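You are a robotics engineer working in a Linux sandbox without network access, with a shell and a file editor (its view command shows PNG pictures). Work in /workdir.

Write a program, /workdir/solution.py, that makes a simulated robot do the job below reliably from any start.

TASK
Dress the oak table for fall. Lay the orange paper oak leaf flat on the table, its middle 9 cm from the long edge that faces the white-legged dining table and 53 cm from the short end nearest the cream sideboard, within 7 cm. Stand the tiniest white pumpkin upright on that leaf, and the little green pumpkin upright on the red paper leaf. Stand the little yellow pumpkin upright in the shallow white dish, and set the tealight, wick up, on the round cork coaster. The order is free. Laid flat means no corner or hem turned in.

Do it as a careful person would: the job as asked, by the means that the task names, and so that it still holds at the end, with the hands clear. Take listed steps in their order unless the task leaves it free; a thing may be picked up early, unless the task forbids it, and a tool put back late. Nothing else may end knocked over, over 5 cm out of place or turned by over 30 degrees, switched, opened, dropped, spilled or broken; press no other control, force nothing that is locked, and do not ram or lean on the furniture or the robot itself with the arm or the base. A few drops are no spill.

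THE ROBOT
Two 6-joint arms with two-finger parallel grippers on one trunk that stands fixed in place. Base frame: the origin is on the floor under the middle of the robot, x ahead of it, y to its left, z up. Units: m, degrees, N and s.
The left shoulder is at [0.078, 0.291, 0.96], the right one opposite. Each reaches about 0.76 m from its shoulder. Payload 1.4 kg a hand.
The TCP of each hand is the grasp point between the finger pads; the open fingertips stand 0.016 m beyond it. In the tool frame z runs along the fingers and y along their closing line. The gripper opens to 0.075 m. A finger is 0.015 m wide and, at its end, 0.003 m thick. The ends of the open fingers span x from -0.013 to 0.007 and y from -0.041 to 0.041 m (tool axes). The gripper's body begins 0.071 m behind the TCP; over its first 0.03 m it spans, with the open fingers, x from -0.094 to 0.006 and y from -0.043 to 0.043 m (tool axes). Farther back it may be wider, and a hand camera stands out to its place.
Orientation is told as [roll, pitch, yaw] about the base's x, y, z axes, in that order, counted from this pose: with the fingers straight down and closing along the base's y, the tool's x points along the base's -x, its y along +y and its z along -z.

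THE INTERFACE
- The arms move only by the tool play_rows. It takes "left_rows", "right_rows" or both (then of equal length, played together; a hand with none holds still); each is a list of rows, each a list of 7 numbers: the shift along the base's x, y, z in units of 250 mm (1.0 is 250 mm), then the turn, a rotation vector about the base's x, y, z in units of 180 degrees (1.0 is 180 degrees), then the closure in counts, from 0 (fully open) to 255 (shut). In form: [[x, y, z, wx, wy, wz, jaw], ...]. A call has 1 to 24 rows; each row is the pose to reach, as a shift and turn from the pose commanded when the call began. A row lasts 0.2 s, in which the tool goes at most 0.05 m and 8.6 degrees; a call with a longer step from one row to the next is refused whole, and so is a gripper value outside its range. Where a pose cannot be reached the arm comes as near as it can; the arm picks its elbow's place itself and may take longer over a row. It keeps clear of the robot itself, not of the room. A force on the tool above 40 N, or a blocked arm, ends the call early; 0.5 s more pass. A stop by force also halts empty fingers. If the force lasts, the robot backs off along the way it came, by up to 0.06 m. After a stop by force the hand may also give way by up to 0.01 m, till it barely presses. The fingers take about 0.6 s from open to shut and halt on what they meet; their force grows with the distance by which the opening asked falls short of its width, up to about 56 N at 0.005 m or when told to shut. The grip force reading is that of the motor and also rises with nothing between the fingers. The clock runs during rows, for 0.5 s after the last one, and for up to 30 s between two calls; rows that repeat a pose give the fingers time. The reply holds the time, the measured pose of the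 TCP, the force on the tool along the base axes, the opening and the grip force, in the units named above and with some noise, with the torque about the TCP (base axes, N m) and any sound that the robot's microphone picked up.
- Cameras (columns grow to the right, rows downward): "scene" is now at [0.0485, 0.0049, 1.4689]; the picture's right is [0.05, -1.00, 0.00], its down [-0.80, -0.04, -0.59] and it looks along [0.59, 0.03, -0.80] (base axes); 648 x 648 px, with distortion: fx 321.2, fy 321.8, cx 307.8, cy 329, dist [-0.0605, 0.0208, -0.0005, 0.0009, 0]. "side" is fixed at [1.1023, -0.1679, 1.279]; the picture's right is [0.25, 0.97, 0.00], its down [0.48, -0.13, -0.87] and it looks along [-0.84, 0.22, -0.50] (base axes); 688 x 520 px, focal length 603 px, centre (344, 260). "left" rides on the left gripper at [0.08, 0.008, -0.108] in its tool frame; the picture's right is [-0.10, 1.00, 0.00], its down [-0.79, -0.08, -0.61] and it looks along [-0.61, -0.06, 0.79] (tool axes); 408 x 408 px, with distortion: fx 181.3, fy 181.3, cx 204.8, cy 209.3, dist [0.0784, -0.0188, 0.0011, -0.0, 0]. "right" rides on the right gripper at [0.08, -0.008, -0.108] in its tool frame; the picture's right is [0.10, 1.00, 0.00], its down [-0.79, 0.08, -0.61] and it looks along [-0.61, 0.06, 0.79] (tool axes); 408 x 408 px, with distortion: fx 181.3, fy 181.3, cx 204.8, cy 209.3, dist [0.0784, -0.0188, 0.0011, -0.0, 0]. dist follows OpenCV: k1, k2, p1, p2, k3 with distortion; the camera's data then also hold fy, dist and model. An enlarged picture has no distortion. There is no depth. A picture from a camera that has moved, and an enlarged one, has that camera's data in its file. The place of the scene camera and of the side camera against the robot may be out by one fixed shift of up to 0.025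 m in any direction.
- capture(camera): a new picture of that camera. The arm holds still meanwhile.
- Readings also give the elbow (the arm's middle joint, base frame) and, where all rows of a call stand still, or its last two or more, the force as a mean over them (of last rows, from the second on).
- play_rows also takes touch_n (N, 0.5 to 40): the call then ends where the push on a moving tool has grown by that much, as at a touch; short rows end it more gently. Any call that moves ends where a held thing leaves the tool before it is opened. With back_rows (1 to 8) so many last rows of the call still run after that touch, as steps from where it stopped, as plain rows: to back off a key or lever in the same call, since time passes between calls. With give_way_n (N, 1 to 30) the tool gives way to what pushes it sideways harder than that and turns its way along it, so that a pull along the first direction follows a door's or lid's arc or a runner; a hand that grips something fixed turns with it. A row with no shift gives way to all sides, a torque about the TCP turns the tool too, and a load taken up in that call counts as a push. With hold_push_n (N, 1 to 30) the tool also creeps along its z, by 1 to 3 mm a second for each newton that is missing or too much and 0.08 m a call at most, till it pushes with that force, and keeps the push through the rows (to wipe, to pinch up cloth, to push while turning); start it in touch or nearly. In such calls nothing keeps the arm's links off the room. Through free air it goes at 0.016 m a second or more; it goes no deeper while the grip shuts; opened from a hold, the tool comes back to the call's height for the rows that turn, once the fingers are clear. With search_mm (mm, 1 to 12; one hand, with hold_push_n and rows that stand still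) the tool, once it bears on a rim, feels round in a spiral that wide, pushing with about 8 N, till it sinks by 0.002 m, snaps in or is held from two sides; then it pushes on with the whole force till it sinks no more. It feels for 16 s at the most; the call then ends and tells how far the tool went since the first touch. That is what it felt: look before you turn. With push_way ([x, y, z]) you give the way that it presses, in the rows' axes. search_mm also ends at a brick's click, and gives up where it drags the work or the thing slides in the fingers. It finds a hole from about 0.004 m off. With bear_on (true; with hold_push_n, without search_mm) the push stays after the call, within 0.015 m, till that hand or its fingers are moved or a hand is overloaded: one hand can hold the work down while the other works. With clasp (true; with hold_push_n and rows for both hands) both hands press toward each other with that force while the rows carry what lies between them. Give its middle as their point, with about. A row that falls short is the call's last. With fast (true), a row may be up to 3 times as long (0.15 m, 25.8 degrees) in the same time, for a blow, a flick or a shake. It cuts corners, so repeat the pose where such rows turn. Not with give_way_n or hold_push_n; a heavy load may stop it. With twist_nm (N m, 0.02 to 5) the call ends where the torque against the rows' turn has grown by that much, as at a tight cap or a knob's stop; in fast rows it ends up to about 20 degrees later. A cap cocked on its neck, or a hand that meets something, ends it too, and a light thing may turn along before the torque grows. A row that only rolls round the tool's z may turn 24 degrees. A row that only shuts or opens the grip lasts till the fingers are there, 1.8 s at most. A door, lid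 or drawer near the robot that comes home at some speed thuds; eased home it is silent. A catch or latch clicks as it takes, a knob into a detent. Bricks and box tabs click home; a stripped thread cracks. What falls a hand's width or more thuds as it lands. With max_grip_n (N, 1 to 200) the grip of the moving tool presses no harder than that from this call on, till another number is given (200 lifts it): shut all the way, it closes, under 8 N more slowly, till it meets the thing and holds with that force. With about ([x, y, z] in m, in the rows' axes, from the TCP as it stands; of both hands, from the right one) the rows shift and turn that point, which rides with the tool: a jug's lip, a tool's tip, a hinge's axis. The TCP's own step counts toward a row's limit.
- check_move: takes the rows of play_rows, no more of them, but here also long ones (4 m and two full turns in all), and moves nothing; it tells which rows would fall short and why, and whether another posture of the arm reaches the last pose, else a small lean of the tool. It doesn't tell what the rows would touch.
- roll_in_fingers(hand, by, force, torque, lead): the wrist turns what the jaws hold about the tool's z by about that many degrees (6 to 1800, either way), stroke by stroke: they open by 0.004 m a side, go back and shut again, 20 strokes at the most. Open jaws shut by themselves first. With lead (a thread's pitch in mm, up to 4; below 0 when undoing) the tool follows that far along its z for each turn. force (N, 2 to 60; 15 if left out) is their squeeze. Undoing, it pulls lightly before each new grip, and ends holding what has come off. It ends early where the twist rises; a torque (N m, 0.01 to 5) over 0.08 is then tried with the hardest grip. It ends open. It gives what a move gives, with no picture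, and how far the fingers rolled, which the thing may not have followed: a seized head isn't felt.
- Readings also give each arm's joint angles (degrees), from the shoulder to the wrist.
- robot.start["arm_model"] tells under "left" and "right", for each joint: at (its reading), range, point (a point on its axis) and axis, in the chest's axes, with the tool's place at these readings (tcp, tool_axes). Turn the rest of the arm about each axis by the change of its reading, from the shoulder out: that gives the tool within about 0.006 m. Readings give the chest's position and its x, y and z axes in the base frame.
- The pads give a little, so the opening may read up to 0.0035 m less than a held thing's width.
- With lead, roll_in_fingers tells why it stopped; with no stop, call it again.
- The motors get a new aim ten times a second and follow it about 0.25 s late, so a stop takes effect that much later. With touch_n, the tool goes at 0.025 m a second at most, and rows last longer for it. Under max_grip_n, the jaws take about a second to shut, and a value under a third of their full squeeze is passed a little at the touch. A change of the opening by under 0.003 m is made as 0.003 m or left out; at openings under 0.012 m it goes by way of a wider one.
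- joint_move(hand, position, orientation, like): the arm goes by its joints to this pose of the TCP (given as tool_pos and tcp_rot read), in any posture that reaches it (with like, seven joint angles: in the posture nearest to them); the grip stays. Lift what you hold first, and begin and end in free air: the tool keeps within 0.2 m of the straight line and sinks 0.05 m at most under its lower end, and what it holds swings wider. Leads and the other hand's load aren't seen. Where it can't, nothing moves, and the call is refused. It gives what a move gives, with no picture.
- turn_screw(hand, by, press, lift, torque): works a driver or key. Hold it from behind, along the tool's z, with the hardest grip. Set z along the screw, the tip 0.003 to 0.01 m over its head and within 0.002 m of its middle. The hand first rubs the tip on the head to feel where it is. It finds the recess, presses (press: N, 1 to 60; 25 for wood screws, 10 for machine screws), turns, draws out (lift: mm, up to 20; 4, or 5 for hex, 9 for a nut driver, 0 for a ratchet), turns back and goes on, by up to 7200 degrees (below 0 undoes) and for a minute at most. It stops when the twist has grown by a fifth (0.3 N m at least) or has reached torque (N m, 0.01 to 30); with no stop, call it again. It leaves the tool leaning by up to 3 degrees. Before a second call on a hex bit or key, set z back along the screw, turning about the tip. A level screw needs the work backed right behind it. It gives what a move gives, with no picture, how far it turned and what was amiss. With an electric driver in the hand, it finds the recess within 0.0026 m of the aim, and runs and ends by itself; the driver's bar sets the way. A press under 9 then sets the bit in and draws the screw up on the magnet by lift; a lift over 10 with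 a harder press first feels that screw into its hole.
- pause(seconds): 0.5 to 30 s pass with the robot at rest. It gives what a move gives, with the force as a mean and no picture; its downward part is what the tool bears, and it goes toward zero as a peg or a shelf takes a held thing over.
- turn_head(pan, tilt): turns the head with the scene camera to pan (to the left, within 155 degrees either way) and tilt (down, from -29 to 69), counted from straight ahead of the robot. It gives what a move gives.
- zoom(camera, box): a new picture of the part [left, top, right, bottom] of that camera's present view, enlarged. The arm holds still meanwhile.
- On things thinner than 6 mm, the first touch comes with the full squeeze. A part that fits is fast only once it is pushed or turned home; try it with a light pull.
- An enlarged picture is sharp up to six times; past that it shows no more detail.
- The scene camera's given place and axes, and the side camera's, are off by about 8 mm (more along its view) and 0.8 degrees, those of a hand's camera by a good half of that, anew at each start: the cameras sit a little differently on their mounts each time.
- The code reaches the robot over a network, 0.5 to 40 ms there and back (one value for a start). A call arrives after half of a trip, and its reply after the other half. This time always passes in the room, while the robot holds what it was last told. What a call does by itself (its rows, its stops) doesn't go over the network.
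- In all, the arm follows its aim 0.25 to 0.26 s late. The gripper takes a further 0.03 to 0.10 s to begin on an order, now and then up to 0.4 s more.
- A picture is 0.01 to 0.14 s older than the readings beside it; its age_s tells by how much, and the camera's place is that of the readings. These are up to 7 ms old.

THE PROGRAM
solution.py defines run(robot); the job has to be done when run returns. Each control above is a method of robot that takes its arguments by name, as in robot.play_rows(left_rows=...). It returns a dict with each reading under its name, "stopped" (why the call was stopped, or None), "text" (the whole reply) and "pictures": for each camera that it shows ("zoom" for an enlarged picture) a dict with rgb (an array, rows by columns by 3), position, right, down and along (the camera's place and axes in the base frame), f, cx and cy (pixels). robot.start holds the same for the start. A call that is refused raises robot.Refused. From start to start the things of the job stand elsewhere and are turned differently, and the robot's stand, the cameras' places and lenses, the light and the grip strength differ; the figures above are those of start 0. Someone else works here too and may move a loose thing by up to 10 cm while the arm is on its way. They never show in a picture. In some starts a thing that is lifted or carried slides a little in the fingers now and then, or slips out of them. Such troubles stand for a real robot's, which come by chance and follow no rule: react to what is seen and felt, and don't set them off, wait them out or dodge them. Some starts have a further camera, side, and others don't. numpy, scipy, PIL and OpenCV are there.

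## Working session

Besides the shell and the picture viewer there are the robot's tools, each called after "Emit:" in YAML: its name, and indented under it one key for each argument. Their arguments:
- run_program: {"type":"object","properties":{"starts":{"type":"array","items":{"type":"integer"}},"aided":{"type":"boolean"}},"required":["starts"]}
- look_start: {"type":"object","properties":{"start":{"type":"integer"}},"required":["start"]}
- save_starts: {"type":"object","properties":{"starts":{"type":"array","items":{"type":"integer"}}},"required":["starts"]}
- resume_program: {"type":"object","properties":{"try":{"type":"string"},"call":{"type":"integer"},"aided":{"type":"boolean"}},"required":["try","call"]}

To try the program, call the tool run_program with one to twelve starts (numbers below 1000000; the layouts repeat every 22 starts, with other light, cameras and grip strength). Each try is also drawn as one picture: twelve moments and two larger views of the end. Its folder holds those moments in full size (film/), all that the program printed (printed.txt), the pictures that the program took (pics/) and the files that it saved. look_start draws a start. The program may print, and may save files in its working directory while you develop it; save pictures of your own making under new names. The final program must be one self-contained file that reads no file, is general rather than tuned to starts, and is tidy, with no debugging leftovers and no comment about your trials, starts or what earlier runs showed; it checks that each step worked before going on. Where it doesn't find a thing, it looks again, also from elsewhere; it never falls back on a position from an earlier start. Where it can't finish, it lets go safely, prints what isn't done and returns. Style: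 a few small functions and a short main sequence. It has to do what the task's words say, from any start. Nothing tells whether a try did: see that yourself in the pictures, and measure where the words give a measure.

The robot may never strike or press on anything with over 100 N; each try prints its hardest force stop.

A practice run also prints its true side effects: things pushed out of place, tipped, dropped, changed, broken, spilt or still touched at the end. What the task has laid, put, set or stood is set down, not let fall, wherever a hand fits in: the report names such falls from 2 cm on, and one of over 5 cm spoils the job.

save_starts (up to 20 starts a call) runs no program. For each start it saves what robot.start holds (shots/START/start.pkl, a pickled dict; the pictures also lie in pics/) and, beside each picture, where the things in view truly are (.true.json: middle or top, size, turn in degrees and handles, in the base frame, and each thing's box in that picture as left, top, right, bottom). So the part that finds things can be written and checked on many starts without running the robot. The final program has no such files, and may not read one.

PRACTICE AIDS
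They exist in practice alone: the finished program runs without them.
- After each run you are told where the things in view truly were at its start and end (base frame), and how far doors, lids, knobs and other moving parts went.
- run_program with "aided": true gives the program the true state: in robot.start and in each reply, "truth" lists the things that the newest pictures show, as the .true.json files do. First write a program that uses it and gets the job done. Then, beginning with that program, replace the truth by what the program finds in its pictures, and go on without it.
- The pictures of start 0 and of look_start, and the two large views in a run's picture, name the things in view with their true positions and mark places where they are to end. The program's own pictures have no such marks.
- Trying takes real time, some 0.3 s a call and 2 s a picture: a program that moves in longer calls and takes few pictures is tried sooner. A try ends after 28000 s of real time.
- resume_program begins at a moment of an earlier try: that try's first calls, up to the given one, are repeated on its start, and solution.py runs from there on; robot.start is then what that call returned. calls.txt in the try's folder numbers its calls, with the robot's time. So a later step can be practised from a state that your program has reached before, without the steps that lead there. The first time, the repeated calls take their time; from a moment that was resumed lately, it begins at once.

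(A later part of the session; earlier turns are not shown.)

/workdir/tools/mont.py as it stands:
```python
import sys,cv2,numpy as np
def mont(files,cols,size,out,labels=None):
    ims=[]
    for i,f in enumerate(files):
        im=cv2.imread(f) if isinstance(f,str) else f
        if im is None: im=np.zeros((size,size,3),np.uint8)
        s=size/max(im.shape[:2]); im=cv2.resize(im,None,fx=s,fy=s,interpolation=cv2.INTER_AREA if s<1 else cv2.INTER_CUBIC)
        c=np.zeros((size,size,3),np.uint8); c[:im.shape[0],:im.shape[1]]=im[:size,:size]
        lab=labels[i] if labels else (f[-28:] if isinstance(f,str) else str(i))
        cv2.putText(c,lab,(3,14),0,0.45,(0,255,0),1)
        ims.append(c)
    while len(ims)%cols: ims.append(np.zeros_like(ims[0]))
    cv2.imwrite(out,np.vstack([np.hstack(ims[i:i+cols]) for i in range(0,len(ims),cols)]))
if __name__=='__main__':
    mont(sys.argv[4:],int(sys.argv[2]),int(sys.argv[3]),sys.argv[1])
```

View /workdir/view/a.png

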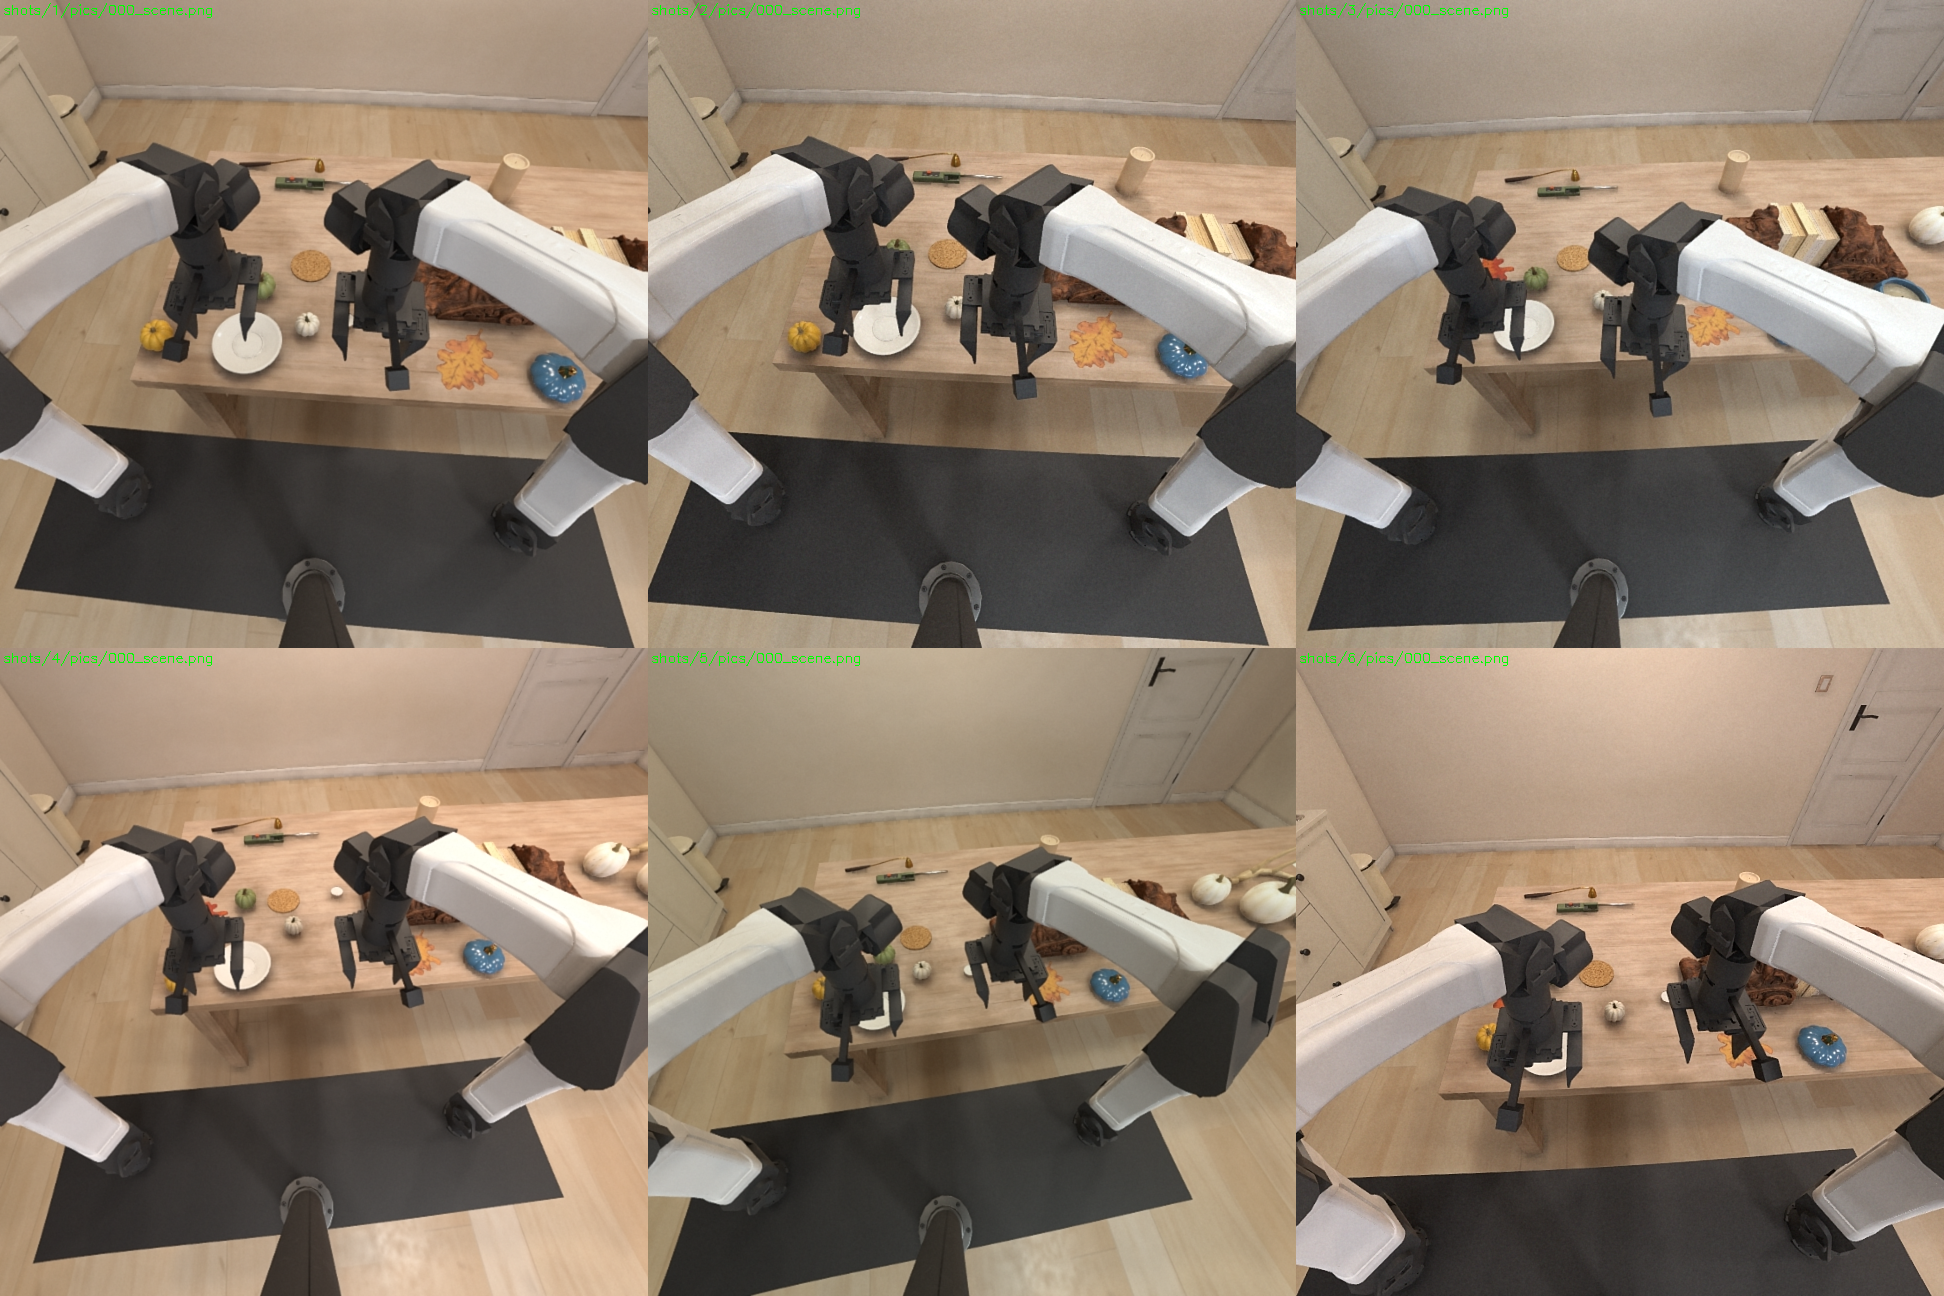

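View /workdir/view/b.png

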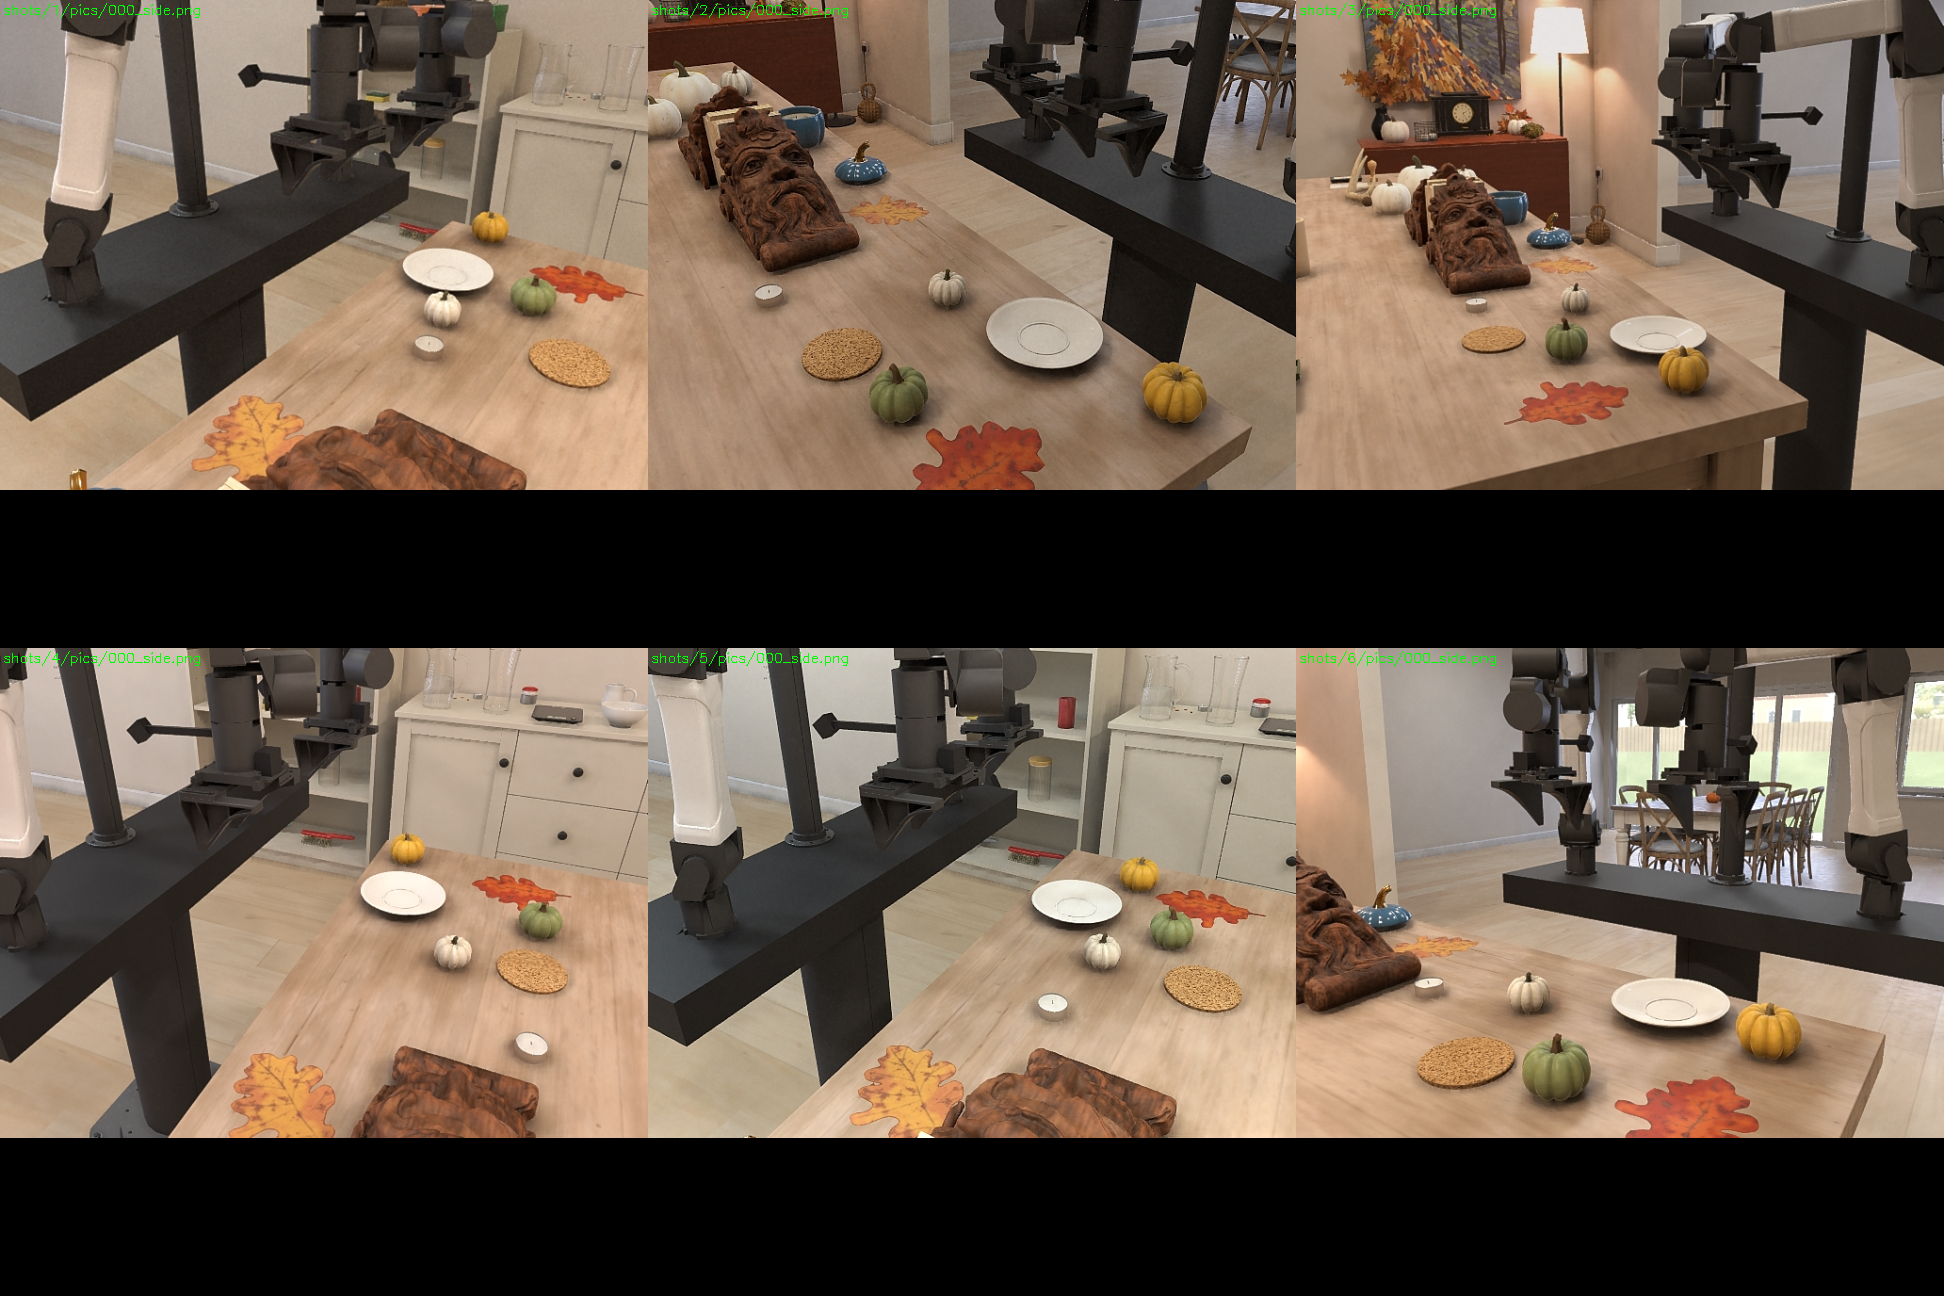

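```bash
cd /workdir; python3 tools/mont.py view/a.png 2 648 shots/{10,19}/pics/000_scene.png shots/{10,19}/pics/000_side.png
cat > tools/kin.py <<'E'
import numpy as np, pickle
from scipy.spatial.transform import Rotation as Rot
d=pickle.load(open('/workdir/shots/0/start.pkl','rb'))
for side in ('left','right'):
    m=d['arm_model'][side]
    idx=[0,1,3,4,5,6]
    P=np.array(m['point'])[idx];A=np.array(m['axis'])[idx];at=np.radians(np.array(m['at'])[idx])
    def fk(q):
        R=np.eye(3);t=np.zeros(3);pts=[];ax=[]
        for p,a,dq in zip(P,A,q-at):
            pts.append(R@p+t);ax.append(R@a)
            r=Rot.from_rotvec(a/np.linalg.norm(a)*dq).as_matrix()
            t=t+R@(p-r@p);R=R@r
        return np.array(pts),np.array(ax),R@m['tcp']+t,R@np.array(m['tool_axes']).T
    np.set_printoptions(precision=4,suppress=True)
    for q in ([0,0,90,0,90,0],[0,90,2,0,90,0]):
        print(side,q);[print(x) for x in fk(np.radians(q))]
E
python3 tools/kin.py
```

```text
left [0, 0, 90, 0, 90, 0]
[[ 0.06    0.3    -0.0409]
 [ 0.08    0.3    -0.    ]
 [ 0.0799  0.3     0.264 ]
 [ 0.325   0.2999  0.324 ]
 [ 0.399   0.3     0.3635]
 [ 0.4343  0.2999  0.324 ]]
[[ 0.      0.     -1.    ]
 [ 0.0001  1.      0.    ]
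 [ 0.0001  1.     -0.    ]
 [ 0.0001  1.     -0.    ]
 [-0.      0.      1.    ]
 [-1.      0.0001 -0.    ]]
[0.5653 0.3    0.2801]
[[-0.      0.0001  1.    ]
 [ 0.      1.     -0.0001]
 [-1.      0.      0.    ]]
left [0, 90, 2, 0, 90, 0]
[[ 0.06    0.3    -0.0409]
 [ 0.08    0.3    -0.    ]
 [ 0.344   0.3     0.0001]
 [ 0.591   0.2999  0.0515]
 [ 0.6664  0.2999  0.0884]
 [ 0.7003  0.2999  0.0477]]
[[ 0.      0.     -1.    ]
 [ 0.0001  1.      0.    ]
 [ 0.0001  1.      0.    ]
 [ 0.0001  1.      0.    ]
 [ 0.0349 -0.      0.9994]
 [-0.9994  0.0001  0.0349]]
[ 0.8297  0.2999 -0.0008]
[[-0.0349  0.0001  0.9994]
 [ 0.      1.     -0.0001]
 [-0.9994  0.     -0.0349]]
right [0, 0, 90, 0, 90, 0]
[[ 0.06   -0.3    -0.0409]
 [ 0.08   -0.2999  0.    ]
 [ 0.08   -0.3     0.264 ]
 [ 0.3251 -0.3     0.324 ]
 [ 0.399  -0.3     0.3635]
 [ 0.4344 -0.3     0.324 ]]
[[ 0.      0.      1.    ]
 [-0.0001  1.      0.    ]
 [-0.0001  1.      0.    ]
 [-0.0001  1.      0.    ]
 [-0.     -0.     -1.0001]
 [ 1.      0.     -0.    ]]
[ 0.5654 -0.3     0.2799]
[[ 0. -0.  1.]
 [ 0.  1.  0.]
 [-1.  0. -0.]]
right [0, 90, 2, 0, 90, 0]
[[ 0.06   -0.3    -0.0409]
 [ 0.08   -0.2999  0.    ]
 [ 0.344  -0.3    -0.    ]
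 [ 0.591  -0.2999  0.0514]
 [ 0.6663 -0.3     0.0883]
 [ 0.7002 -0.3     0.0476]]
[[ 0.      0.      1.    ]
 [-0.0001  1.      0.    ]
 [-0.0001  1.     -0.    ]
 [-0.0001  1.     -0.    ]
 [-0.0349 -0.     -0.9994]
 [ 0.9994  0.     -0.0349]]
[ 0.8297 -0.3    -0.001 ]
[[-0.0349 -0.      0.9994]
 [ 0.      1.      0.    ]
 [-0.9994  0.     -0.0349]]
```

View /workdir/view/a.png

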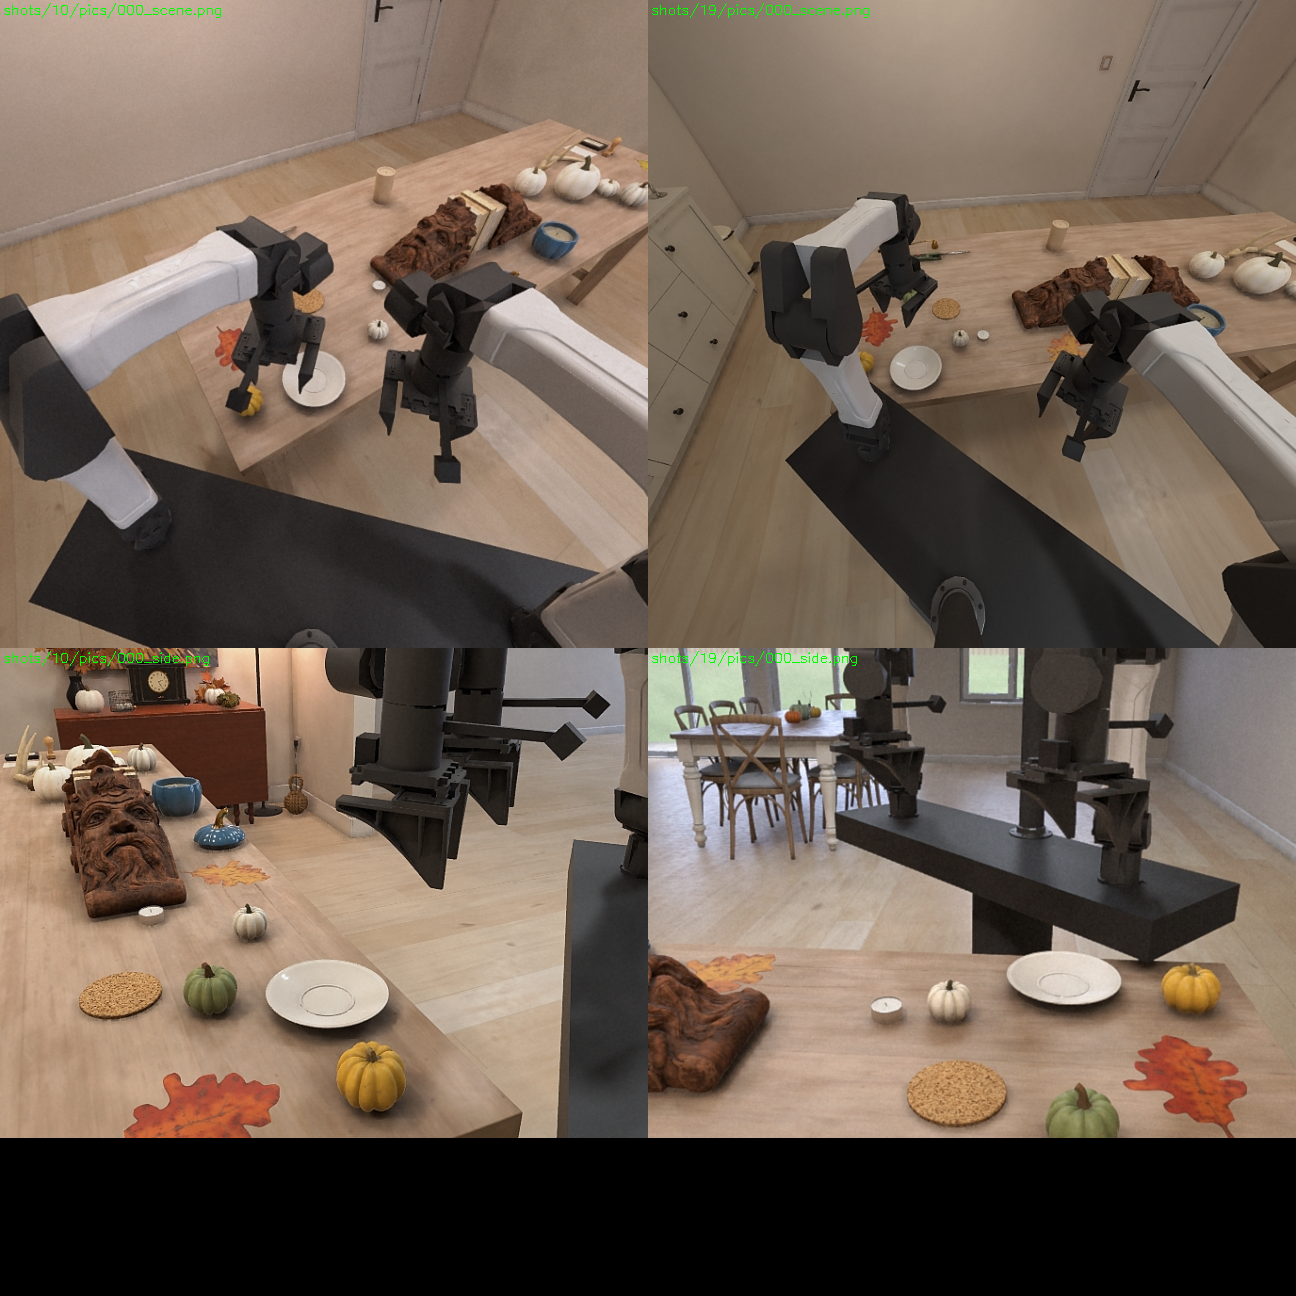

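```bash
cd /workdir; cat > solution.py <<'E'
import os, sys, time, pickle
import numpy as np
from scipy.spatial.transform import Rotation as Rot
R0=np.diag([-1.,1,-1])
def pose(r,h):
    return np.array(r[h+'_tool_pos']), Rot.from_euler('xyz',r[h+'_tcp_rot'],degrees=True).as_matrix()@R0
def run(robot):
    print(os.getcwd(), os.listdir('.'), os.path.exists('/workdir/tools'), sys.version)
    print([m for m in dir(robot) if not m.startswith('_')])
    r=robot.start
    t=time.time()
    r=robot.joint_move(hand='left',position=[0.06,0.52,1.06],orientation=[0,0,90]); print(time.time()-t, r['text'], list(r['pictures'])); t=time.time()
    r=robot.joint_move(hand='right',position=[0.06,-0.52,1.06],orientation=[0,0,-90]); print(time.time()-t, r['text']); t=time.time()
    r=robot.capture(camera='scene'); print(time.time()-t, r['text'], list(r)); t=time.time()
    r=robot.zoom(camera='scene',box=[130,200,480,450]); print(time.time()-t, r['text'], {k:(v if k!='rgb' else v.shape) for k,v in r['pictures']['zoom'].items()}); t=time.time()
    r=robot.zoom(camera='scene',box=[250,280,358,388]); print(time.time()-t, r['text'], {k:(v if k!='rgb' else v.shape) for k,v in r['pictures']['zoom'].items()}); t=time.time()
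    r=robot.turn_head(pan=0,tilt=50); print(time.time()-t, r['text'], list(r['pictures'])); t=time.time()
    r=robot.play_rows(left_rows=[[0,0,0.1,0,0,0,128]]); print(time.time()-t, r['text'], list(r['pictures'])); t=time.time()
    r=robot.check_move(left_rows=[[3,0,0.1,0,0,0,128]]); print(time.time()-t, r); t=time.time()
    r=robot.capture(camera='left'); print(time.time()-t, r['text'], r.get('truth')); t=time.time()
    r=robot.zoom(camera='left',box=[100,150,300,350]); print(time.time()-t, r['text'], {k:(v if k!='rgb' else v.shape) for k,v in r['pictures']['zoom'].items()}); t=time.time()
    r=robot.pause(seconds=0.5); print(time.time()-t, r['text'], r.get('truth')); t=time.time()
E
```

```text
(no output)
```

Emit:
run_program:
  starts: [0]
  aided: true

```text
start 0: the program crashed; ended at 0 s after 1 calls; force stops 0; side effects: none; picture: runs/004_start0/film.png
truly, at the start (base frame, m): paper oak leaf middle [0.424, -0.299, 0.78], its own corners [[0.509, -0.343, 0.78], [0.404, -0.233, 0.78], [0.36, -0.301, 0.78], [0.448, -0.361, 0.78]], 100% lying open; table edge near the pumpkin candle top [0.42, -0.12, 0.78], turned 180.0 degrees; tiny white pumpkin middle [0.453, 0.013, 0.806], turned -94.0 degrees; tealight middle [0.683, -0.103, 0.788], turned -140.0 degrees; coaster top [0.66, 0.05, 0.786], turned 180.0 degrees; little green pumpkin middle [0.675, 0.156, 0.813], turned 115.0 degrees; red paper leaf middle [0.615, 0.29, 0.78], its own corners [[0.708, 0.31, 0.78], [0.556, 0.325, 0.78], [0.568, 0.246, 0.78], [0.672, 0.256, 0.78]], 100% lying open; little yellow pumpkin middle [0.447, 0.357, 0.811], turned 5.0 degrees; candle dish top [0.43, 0.17, 0.786], turned 180.0 degrees; white candle dish middle [0.43, 0.17, 0.79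], turned 180.0 degrees; coaster middle [0.66, 0.05, 0.783], turned 180.0 degrees
truly, at the end (base frame, m): paper oak leaf middle [0.424, -0.299, 0.78], its own corners [[0.509, -0.343, 0.78], [0.404, -0.233, 0.78], [0.36, -0.301, 0.78], [0.448, -0.361, 0.78]], 100% lying open; table edge near the pumpkin candle top [0.42, -0.12, 0.78], turned 180.0 degrees; tiny white pumpkin middle [0.453, 0.013, 0.806], turned -94.0 degrees; tealight middle [0.683, -0.103, 0.788], turned -140.0 degrees; coaster top [0.66, 0.05, 0.786], turned 180.0 degrees; little green pumpkin middle [0.675, 0.156, 0.813], turned 115.0 degrees; red paper leaf middle [0.615, 0.29, 0.78], its own corners [[0.708, 0.31, 0.78], [0.556, 0.325, 0.78], [0.568, 0.246, 0.78], [0.672, 0.256, 0.78]], 100% lying open; little yellow pumpkin middle [0.447, 0.357, 0.811], turned 5.0 degrees; candle dish top [0.43, 0.17, 0.786], turned 180.0 degrees; white candle dish middle [0.43, 0.17, 0.79], turned 180.0 degrees; coaster middle [0.66, 0.05, 0.783], turned 180.0 degrees
/workdir/runs/004_start0 ['.link', 'solution.py', 'printed.txt', 'pics'] True 3.13.15 (main, Aug  5 2026, 12:25:43) [GCC 15.3.0]
['Refused', 'start']
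Traceback (most recent call last):
  File "solution.py", line 12, in run
    r=robot.joint_move(hand='left',position=[0.06,0.52,1.06],orientation=[0,0,90]); print(time.time()-t, r['text'], list(r['pictures'])); t=time.time()
Refused: it found no way there; nothing moved
```

```bash
cd /workdir; cat > tools/k.py <<'E'
import numpy as np
from scipy.spatial.transform import Rotation as Rot
SIDE={'left':1,'right':-1}
DOWN=np.diag([-1.,1,-1])
UPPER,FORE,BEND,LINK=0.264,np.hypot(.245,.06),np.arctan2(.06,.245),0.074
WRIST=np.array([-0.044,0,-0.1663])
def rot(ax,deg): return Rot.from_euler(ax,deg,degrees=True).as_matrix()
def attitude(yaw,tilt,roll=0): return rot('z',yaw)@rot('y',-tilt)@DOWN@rot('z',roll)
LOW=np.array([-170,-88,2,-88,-88,-118.]);HIGH=np.array([146,118,175,88,88,118.])
def ik(hand,p,R):
    """q = azimuth, shoulder, elbow, pitch, sway, roll"""
    w=p+R@WRIST-[0.06,0.3*SIDE[hand],0.96]
    az=np.arctan2(w[1],w[0]); Rz=rot('z',np.degrees(az)); L=Rz.T@R
    sway=np.arcsin(np.clip(L[1,2],-1,1)); pitch=np.arctan2(-L[2,2],L[0,2])
    r=np.hypot(w[0],w[1])-0.02-LINK*np.cos(pitch); z=w[2]+LINK*np.sin(pitch)
    c=(r*r+z*z-UPPER**2-FORE**2)/(2*UPPER*FORE)
    if abs(c)>1: return None
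    e=np.arccos(c)
    sh=np.arctan2(r,z)-np.arctan2(FORE*np.sin(e),UPPER+FORE*np.cos(e))
    el=e+BEND
    M=(Rot.from_euler('YZ',[pitch,sway]).as_matrix()@rot('y',90)).T@L
    q=np.degrees([az,sh,el,pitch-sh-el+np.pi/2,sway,np.arctan2(M[1,0],M[0,0])])
    return q
def fk(hand,q):
    a=np.radians(q); Rz=rot('z',q[0]); b=np.array([0.06,0.3*SIDE[hand],0.96])
    d=lambda t:Rz@np.array([np.sin(t),0,np.cos(t)])
    s=b+Rz@[0.02,0,0]; e=s+UPPER*d(a[1]); j4=e+FORE*d(a[1]+a[2]-BEND); w=j4+LINK*d(a[1]+a[2]+a[3])
    R=Rz@Rot.from_euler('YZ',[q[1]+q[2]+q[3]-90,q[4]],degrees=True).as_matrix()@rot('y',90)@rot('z',q[5])
    return w-R@WRIST,R,np.array([s,e,j4,w])
def ok(q,m=0): return q is not None and np.all(q>LOW+m) and np.all(q<HIGH-m)
def pose(r,h):
    return np.array(r[h+'_tool_pos']), rot('xyz',r[h+'_tcp_rot'])@DOWN
if __name__=='__main__':
    import pickle
    np.set_printoptions(precision=3,suppress=True)
    for s in (0,19):
        d=pickle.load(open(f'/workdir/shots/{s}/start.pkl','rb'))
        for h in SIDE:
            p,R=pose(d,h);q=ik(h,p,R);print(q,d[h+'_joint angles'],fk(h,q)[0]-p,abs(fk(h,q)[1]-R).max())
    for z in (0.79,0.81,0.85,0.9,0.95,1.0,1.05):
        out=[]
        for t in (-20,0,15,30,40,45,50,55,60,70):
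            rs=[r for r in np.arange(0.1,0.8,0.002) if ok(ik('left',np.array([0.06+r,0.3,z]),attitude(0,t)))]
            out.append(f'{t}:{rs[0]:.2f}-{rs[-1]:.3f}' if rs else f'{t}:-')
        print(z,*out)
    print(fk('left',np.array([90,0,90,60,0,0])))
E
python3 tools/k.py
```

```text
[-27.366   9.448  89.372  81.22   -0.358 -27.266] [27.3, 9.4, 0.0, 89.5, 81.2, 89.6, 27.2] [ 0. -0. -0.] 3.0270924655795284e-16
[42.955 14.801 82.818 82.297 -0.351 42.856] [43.0, 14.8, 0.0, 82.8, 82.3, 90.4, 42.9] [0. 0. 0.] 2.437286483747414e-16
[23.488  6.295 93.334 81.237  0.262 23.185] [-23.5, 6.3, 0.0, 93.3, 81.3, 90.3, -23.2] [ 0. -0.  0.] 3.191891195797325e-16
[49.559 28.631 63.412 87.338 -0.26  49.356] [49.6, 28.7, 0.0, 63.3, 87.4, 90.3, 49.4] [0. 0. 0.] 3.3306690738754696e-16
0.79 -20:0.10-0.398 0:0.10-0.486 15:0.10-0.550 30:0.16-0.614 40:0.22-0.654 45:0.24-0.674 50:0.26-0.690 55:0.28-0.706 60:0.29-0.722 70:0.38-0.744
0.81 -20:0.10-0.390 0:0.10-0.484 15:0.10-0.546 30:0.13-0.612 40:0.20-0.652 45:0.23-0.672 50:0.25-0.690 55:0.27-0.706 60:0.29-0.722 70:0.35-0.746
0.85 -20:0.10-0.370 0:0.10-0.474 15:0.10-0.538 30:0.10-0.604 40:0.11-0.646 45:0.13-0.666 50:0.21-0.686 55:0.25-0.702 60:0.28-0.720 70:0.32-0.746
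0.9 -20:0.10-0.332 0:0.10-0.452 15:0.10-0.522 30:0.10-0.588 40:0.10-0.632 45:0.11-0.654 50:0.14-0.674 55:0.16-0.694 60:0.18-0.712 70:0.29-0.742
0.95 -20:0.10-0.262 0:0.10-0.416 15:0.10-0.500 30:0.10-0.568 40:0.10-0.614 45:0.10-0.638 50:0.10-0.660 55:0.13-0.680 60:0.15-0.700 70:0.20-0.734
1.0 -20:- 0:0.10-0.354 15:0.10-0.466 30:0.10-0.540 40:0.10-0.590 45:0.10-0.614 50:0.10-0.638 55:0.11-0.660 60:0.12-0.682 70:0.17-0.720
1.05 -20:- 0:- 15:0.12-0.410 30:0.10-0.506 40:0.10-0.558 45:0.10-0.584 50:0.10-0.610 55:0.11-0.634 60:0.12-0.658 70:0.14-0.700
(array([0.06 , 0.647, 1.054]), array([[-0.   , -1.   ,  0.   ],
       [-0.866,  0.   ,  0.5  ],
       [-0.5  ,  0.   , -0.866]]), array([[0.06 , 0.32 , 0.96 ],
       [0.06 , 0.32 , 1.224],
       [0.06 , 0.565, 1.284],
       [0.06 , 0.602, 1.22 ]]))
```

```bash
cd /workdir; cat > tools/dev.py <<'E'
import numpy as np, time, pickle
from k import *
np.set_printoptions(precision=4,suppress=True,linewidth=160)
class Arm:
    def __init__(s,robot,h):
        s.robot,s.h=robot,h; s.p,s.R=pose(robot.start,h); s.jaw=0; s.r=robot.start
    def rows(s,poses,**kw):
        for i in range(0,len(poses),24):
            ch=poses[i:i+24]
            rows=[[*((p-s.p)/0.25).tolist(),*(Rot.from_matrix(R@s.R.T).as_rotvec()/np.pi).tolist(),s.jaw] for p,R in ch]
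            s.r=s.robot.play_rows(**{s.h+'_rows':rows},**kw); s.p,s.R=ch[-1]
            if s.r['stopped']: print('STOP',s.r['stopped']); break
        return s.r
    def joints(s,q1,step=0.04,ang=7,**kw):
        q0=ik(s.h,s.p,s.R); q1=np.array(q1,float)
        for n in range(1,200):
            P=[fk(s.h,q0+(q1-q0)*i/n)[:2] for i in range(n+1)]
            if all(np.linalg.norm(a[0]-b[0])<step and np.degrees(Rot.from_matrix(a[1]@b[1].T).magnitude())<ang for a,b in zip(P,P[1:])): break
        return s.rows(P[1:],**kw)
    def go(s,p,R,**kw): return s.joints(ik(s.h,np.array(p),R),**kw)
    def line(s,p,R=None,step=0.02,hold=0,**kw):
        R=s.R if R is None else R; p=np.array(p); rv=Rot.from_matrix(R@s.R.T).as_rotvec()
        n=max(1,int(np.ceil(max(np.linalg.norm(p-s.p)/step,np.degrees(np.linalg.norm(rv))/6))))
        return s.rows([(s.p+(p-s.p)*i/n,Rot.from_rotvec(rv*i/n).as_matrix()@s.R) for i in list(range(1,n+1))+[n]*hold],**kw)
    def grip(s,jaw,**kw):
        s.jaw=jaw; return s.rows([(s.p,s.R)],**kw)
    def park(s): return s.joints([90*SIDE[s.h],-10,95,70,0,0])
    def show(s,t=''):
        p,R=pose(s.r,s.h); r=s.r;h=s.h
        print(t,'t',r['time'],'cmd',s.p,'err mm',((p-s.p)*1000).round(1),'deg',np.degrees(Rot.from_matrix(R@s.R.T).as_rotvec()).round(1),'F',r[h+'_wrist_force'],'w',r[h+'_width'],r[h+'_grip_force'])
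E
cat > solution.py <<'E'
import os, sys, time, pickle
sys.path.insert(0,'/workdir/tools')
from dev import *
def run(robot):
    L,Rr=Arm(robot,'left'),Arm(robot,'right')
    t=time.time()
    r=L.park(); print(time.time()-t, r['text'], list(r['pictures'])); L.show(); t=time.time()
    r=Rr.park(); Rr.show(); print(time.time()-t); t=time.time()
    r=robot.capture(camera='scene'); print(time.time()-t, list(r)); t=time.time()
    r=robot.zoom(camera='scene',box=[130,200,480,450]); print(time.time()-t, {k:(v if k!='rgb' else v.shape) for k,v in r['pictures']['zoom'].items()}); t=time.time()
    r=robot.zoom(camera='scene',box=[250,280,358,388]); print(time.time()-t, {k:(v if k!='rgb' else v.shape) for k,v in r['pictures']['zoom'].items()}); t=time.time()
    r=robot.turn_head(pan=0,tilt=50); print(time.time()-t,  list(r['pictures']),r['head pan, tilt']); t=time.time()
    r=robot.check_move(left_rows=[[3,0,0.1,0,0,0,128]]); print(time.time()-t, r); t=time.time()
    L.go([0.40,0.35,0.92],attitude(5,10)); L.show()
    r=robot.capture(camera='left'); print(time.time()-t); t=time.time()
    r=robot.zoom(camera='left',box=[100,150,300,350]); print(time.time()-t,  {k:(v if k!='rgb' else v.shape) for k,v in r['pictures']['zoom'].items()}); t=time.time()
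    r=robot.pause(seconds=0.5); print(time.time()-t, len(r.get('truth',[]))); t=time.time()
E
```

```text
(no output)
```

Emit:
run_program:
  starts: [0]
  aided: true

```text
start 0: the program ran to its end; ended at 13 s after 11 calls; force stops 0; side effects: none; picture: runs/005_start0/film.png
truly, at the start (base frame, m): paper oak leaf middle [0.424, -0.299, 0.78], its own corners [[0.509, -0.343, 0.78], [0.404, -0.233, 0.78], [0.36, -0.301, 0.78], [0.448, -0.361, 0.78]], 100% lying open; table edge near the pumpkin candle top [0.42, -0.12, 0.78], turned 180.0 degrees; tiny white pumpkin middle [0.453, 0.013, 0.806], turned -94.0 degrees; tealight middle [0.683, -0.103, 0.788], turned -140.0 degrees; coaster top [0.66, 0.05, 0.786], turned 180.0 degrees; little green pumpkin middle [0.675, 0.156, 0.813], turned 115.0 degrees; red paper leaf middle [0.615, 0.29, 0.78], its own corners [[0.708, 0.31, 0.78], [0.556, 0.325, 0.78], [0.568, 0.246, 0.78], [0.672, 0.256, 0.78]], 100% lying open; little yellow pumpkin middle [0.447, 0.357, 0.811], turned 5.0 degrees; candle dish top [0.43, 0.17, 0.786], turned 180.0 degrees; white candle dish middle [0.43, 0.17, 0.79], turned 180.0 degrees; coaster middle [0.66, 0.05, 0.783], turned 180.0 degrees
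truly, at the end (base frame, m): paper oak leaf middle [0.424, -0.299, 0.78], its own corners [[0.509, -0.343, 0.78], [0.404, -0.233, 0.78], [0.36, -0.301, 0.78], [0.448, -0.361, 0.78]], 100% lying open; table edge near the pumpkin candle top [0.42, -0.12, 0.78], turned 180.0 degrees; tiny white pumpkin middle [0.453, 0.013, 0.806], turned -94.0 degrees; tealight middle [0.683, -0.103, 0.788], turned -140.0 degrees; coaster top [0.66, 0.05, 0.786], turned 180.0 degrees; little green pumpkin middle [0.675, 0.156, 0.813], turned 115.0 degrees; red paper leaf middle [0.615, 0.29, 0.78], its own corners [[0.708, 0.31, 0.78], [0.556, 0.325, 0.78], [0.568, 0.246, 0.78], [0.672, 0.256, 0.78]], 100% lying open; little yellow pumpkin middle [0.447, 0.357, 0.811], turned 5.0 degrees; candle dish top [0.43, 0.17, 0.786], turned 180.0 degrees; white candle dish middle [0.43, 0.17, 0.79], turned 180.0 degrees; coaster middle [0.66, 0.05, 0.783], turned 180.0 degrees; blue pumpkin lid middle [0.395, -0.48, 0.822], turned 144.0 degrees
)}
0.6698715686798096 [] [-0.1, 50.1]
0.12738847732543945 {'stopped': None, 'text': 'left hand would fall short: row 1 (row 1: joint 4 at its end (1 is at the shoulder); short by 0.451 m and 0.0 degrees; no clear posture reaches the last pose from here)', 'left hand would fall short': 'row 1 (row 1: joint 4 at its end (1 is at the shoulder); short by 0.451 m and 0.0 degrees; no clear posture reaches the last pose from here)', 'truth': [{'name': 'paper oak leaf', 'centre': [0.424, -0.299, 0.78], 'corners': [[0.395, -0.363, 0.78], [0.509, -0.347, 0.78], [0.44, -0.239, 0.78], [0.359, -0.251, 0.78]], 'top_z': 0.78, 'own_corners': [[0.509, -0.343, 0.78], [0.404, -0.233, 0.78], [0.36, -0.301, 0.78], [0.448, -0.361, 0.78]], 'lies_open': 1.0}, {'name': 'table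 edge near the pumpkin candle', 'top': [0.42, -0.12, 0.78], 'size': [0.14, 0.16], 'yaw': 180.0}, {'name': 'tiny white pumpkin', 'centre': [0.453, 0.013, 0.806], 'size': [0.052, 0.055, 0.052], 'yaw': -94.0, 'tilt': 0, 'foot_top_z': [0.78, 0.832]}, {'name': 'tealight', 'centre': [0.683, -0.103, 0.788], 'size': [0.038, 0.038, 0.017], 'yaw': -140.0, 'tilt': 0, 'foot_top_z': [0.78, 0.797]}, {'name': 'coaster', 'top': [0.66, 0.05, 0.786], 'size': [0.08, 0.08], 'yaw': 180.0}, {'name': 'little green pumpkin', 'centre': [0.675, 0.156, 0.813], 'size': [0.066, 0.065, 0.066], 'yaw': 115.0, 'tilt': 0, 'foot_top_z': [0.78, 0.846]}, {'name': 'red paper leaf', 'centre': [0.615, 0.29, 0.78], 'corners': [[0.633, 0.22, 0.78], [0.71, 0.307, 0.78], [0.592, 0.346, 0.78], [0.534, 0.282, 0.78]], 'top_z': 0.78, 'own_corners': [[0.708, 0.31, 0.78], [0.556, 0.325, 0.78], [0.568, 0.246, 0.78], [0.672, 0.256, 0.78]], 'lies_open': 1.0}, {'name': 'little yellow pumpkin', 'centre': [0.447, 0.357, 0.811], 'size': [0.07, 0.068, 0.062], 'yaw': 5.0, 'tilt': 0, 'foot_top_z': [0.78, 0.842]}, {'name': 'candle dish', 'top': [0.43, 0.17, 0.786], 'size': [0.07, 0.07], 'yaw': 180.0}, {'name': 'blue pumpkin lid', 'centre': [0.395, -0.48, 0.822], 'size': [0.11, 0.11, 0.084], 'yaw': 144.0, 'tilt': 0, 'foot_top_z': [0.78, 0.864]}], 'pictures': {}}
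 t 12.4 cmd [0.4  0.35 0.92] err mm [ 0.6 -0.4  4.2] deg [-0.2 -0.7  0. ] F [1.7, 0.9, 2.3] w 0.0751 0.0
2.456580400466919
0.292696475982666 {'position': array([0.3029, 0.3493, 1.0156]), 'right': array([0.0061, 0.9999, 0.0142]), 'down': array([ 0.6627, -0.0147,  0.7487]), 'along': array([ 0.7488,  0.0049, -0.6628]), 'f': 379.0, 'cx': 213.4, 'cy': 124.1, 'age_s': 0.018, 'rgb': (408, 408, 3)}
0.6644906997680664 12
```

```bash
cd /workdir; cut -c1-420 runs/005_start0/printed.txt | head -28; ls runs/005_start0 runs/005_start0/pics runs/005_start0/film; cat runs/005_start0/calls.txt | cut -c1-150
```

```text
2.400489091873169 time: 3.6
left_tool_pos: [0.0605, 0.5734, 1.0637]
left_tcp_rot: [0.2, -24.3, 89.8]
left_wrist_force: [0.2, -1.0, -1.3]
left_torque: [0.04, 0.01, 0.01]
left_width: 0.0751
left_grip_force: 0.0
left_joint angles: [-89.7, -9.7, 0.0, 94.8, 70.6, 90.3, 0.1]
left_elbow: [0.06, 0.2762, 1.22]
right_tool_pos: [0.2645, -0.0699, 1.0017]
right_tcp_rot: [-0.2, -0.3, 0.1]
right_wrist_force: [0.3, 0.0, 0.5]
right_torque: [-0.02, 0.0, 0.02]
right_width: 0.0751
right_grip_force: 0.1
right_joint angles: [43.0, 14.8, 0.0, 82.8, 82.3, 90.4, 42.9]
right_elbow: [0.124, -0.2399, 1.2149]
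left joints allow a turn about the tool's z of: [120.0, -120.0]
chest position: [-0.0001, -0.0, 0.96]
chest axes: [[1.0, 0.0, 0.0], [0.0, 1.0, 0.0], [0.0, 0.0, 1.0]]
head pan, tilt: [3.0, 53.6] []
 t 3.6 cmd [0.06   0.5747 1.0647] err mm [ 0.5 -1.3 -1. ] deg [-0.7  0.2 -0.1] F [0.2, -1.0, -1.3] w 0.0751 0.0
 t 8.0 cmd [ 0.06   -0.5747  1.0647] err mm [-0.  -0.5 -1. ] deg [ 0.5  0.3 -0.2] F [1.4, -5.2, 4.1] w 0.0751 0.1
2.8978796005249023
0.797844648361206 ['stopped', 'text', 'taken', 'truth', 'pictures']
0.5272631645202637 {'position': array([0.0485, 0.0049, 1.4689]), 'right': array([ 0.0515, -0.9987,  0.    ]), 'down': array([-0.8038, -0.0415, -0.5934]), 'along': array([ 0.5926,  0.0306, -0.8049]), 'f': 580.3, 'cx': 329.8, 'cy': 331.2, 'age_s': 0.022, 'rgb': (648, 648, 3)}
0.4729001522064209 {'position': array([0.0485, 0.0049, 1.4689]), 'right': array([ 0.0515, -0.9987,  0.    ]), 'down': array([-0.8038, -0.0415, -0.5934]), 'along': array([ 0.5926,  0.0306, -0.8049]), 'f': 1919.6, 'cx': 347.2, 'cy': 293.7, 'age_s': 0.019, 'rgb': (648, 648, 3)}
0.6698715686798096 [] [-0.1, 50.1]
runs/005_start0:
calls.txt
film
film.png
pics
printed.txt
solution.py

runs/005_start0/film:
00_0s.png
01_0s.png
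02_8s.png
03_8s.png
04_8s.png
05_8s.png
06_8s.png
07_13s.png
08_13s.png
09_13s.png
10_13s.png
11_13s.png

runs/005_start0/pics:
000_left.json
000_left.png
000_right.json
000_right.png
000_scene.json
000_scene.png
000_side.json
000_side.png
004_scene.json
004_scene.png
005_zoom.json
005_zoom.png
006_zoom.json
006_zoom.png
010_left.json
010_left.png
011_zoom.json
011_zoom.png
1 3.6 s play_rows
2 8.0 s play_rows
3 8.1 s capture
4 8.1 s zoom
5 8.1 s zoom
6 9.2 s turn_head
7 9.2 s check_move
8 12.4 s play_rows
9 12.4 s capture
10 12.4 s zoom
11 13.5 s pause
```

View /workdir/runs/005_start0/film.png

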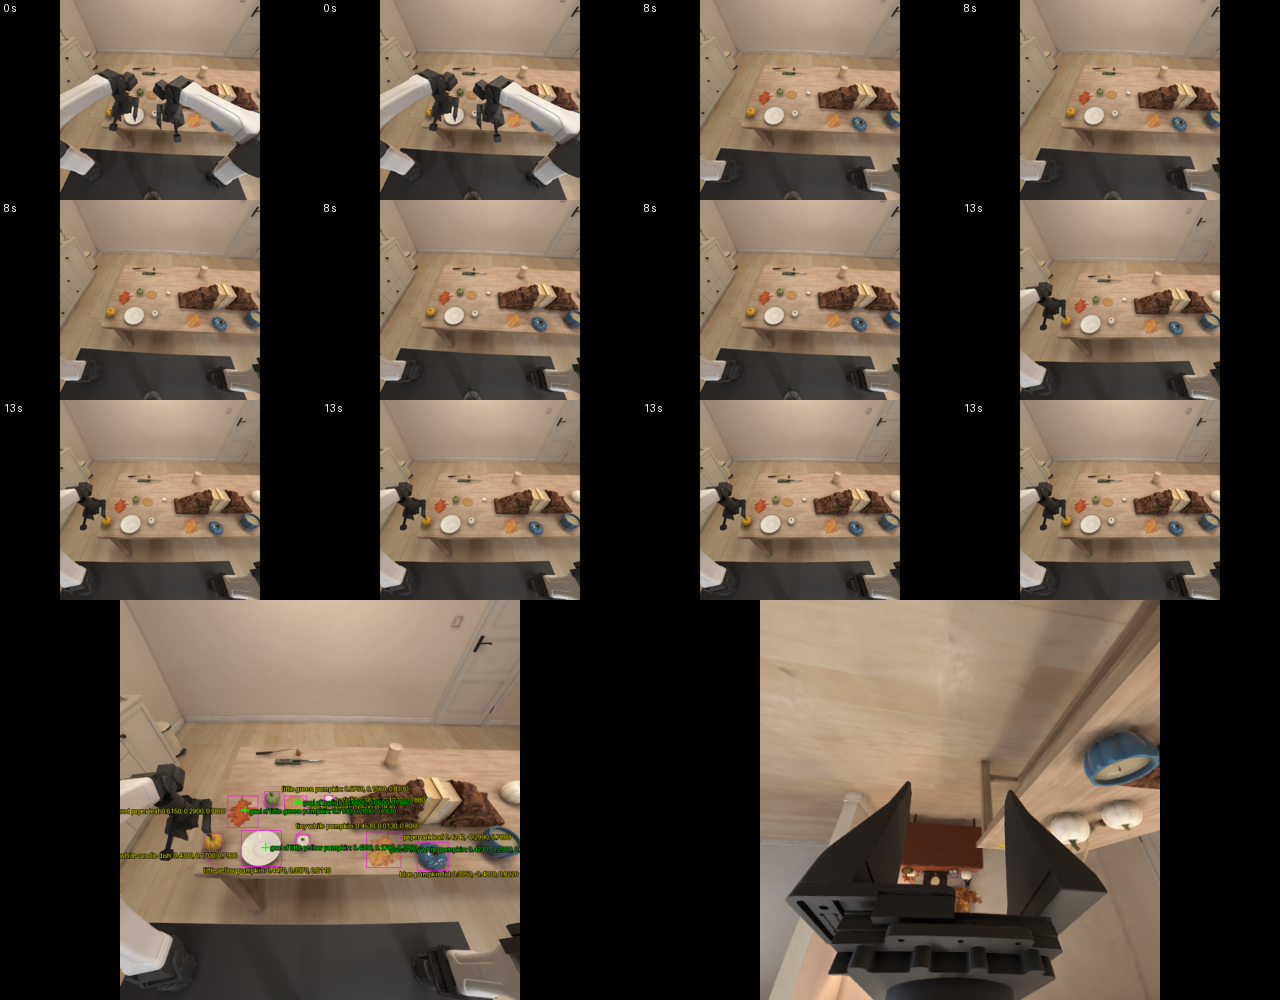

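```bash
cd /workdir; python3 tools/mont.py view/a.png 2 648 runs/005_start0/pics/{005_zoom,006_zoom,010_left,011_zoom}.png
```

```text
(no output)
```

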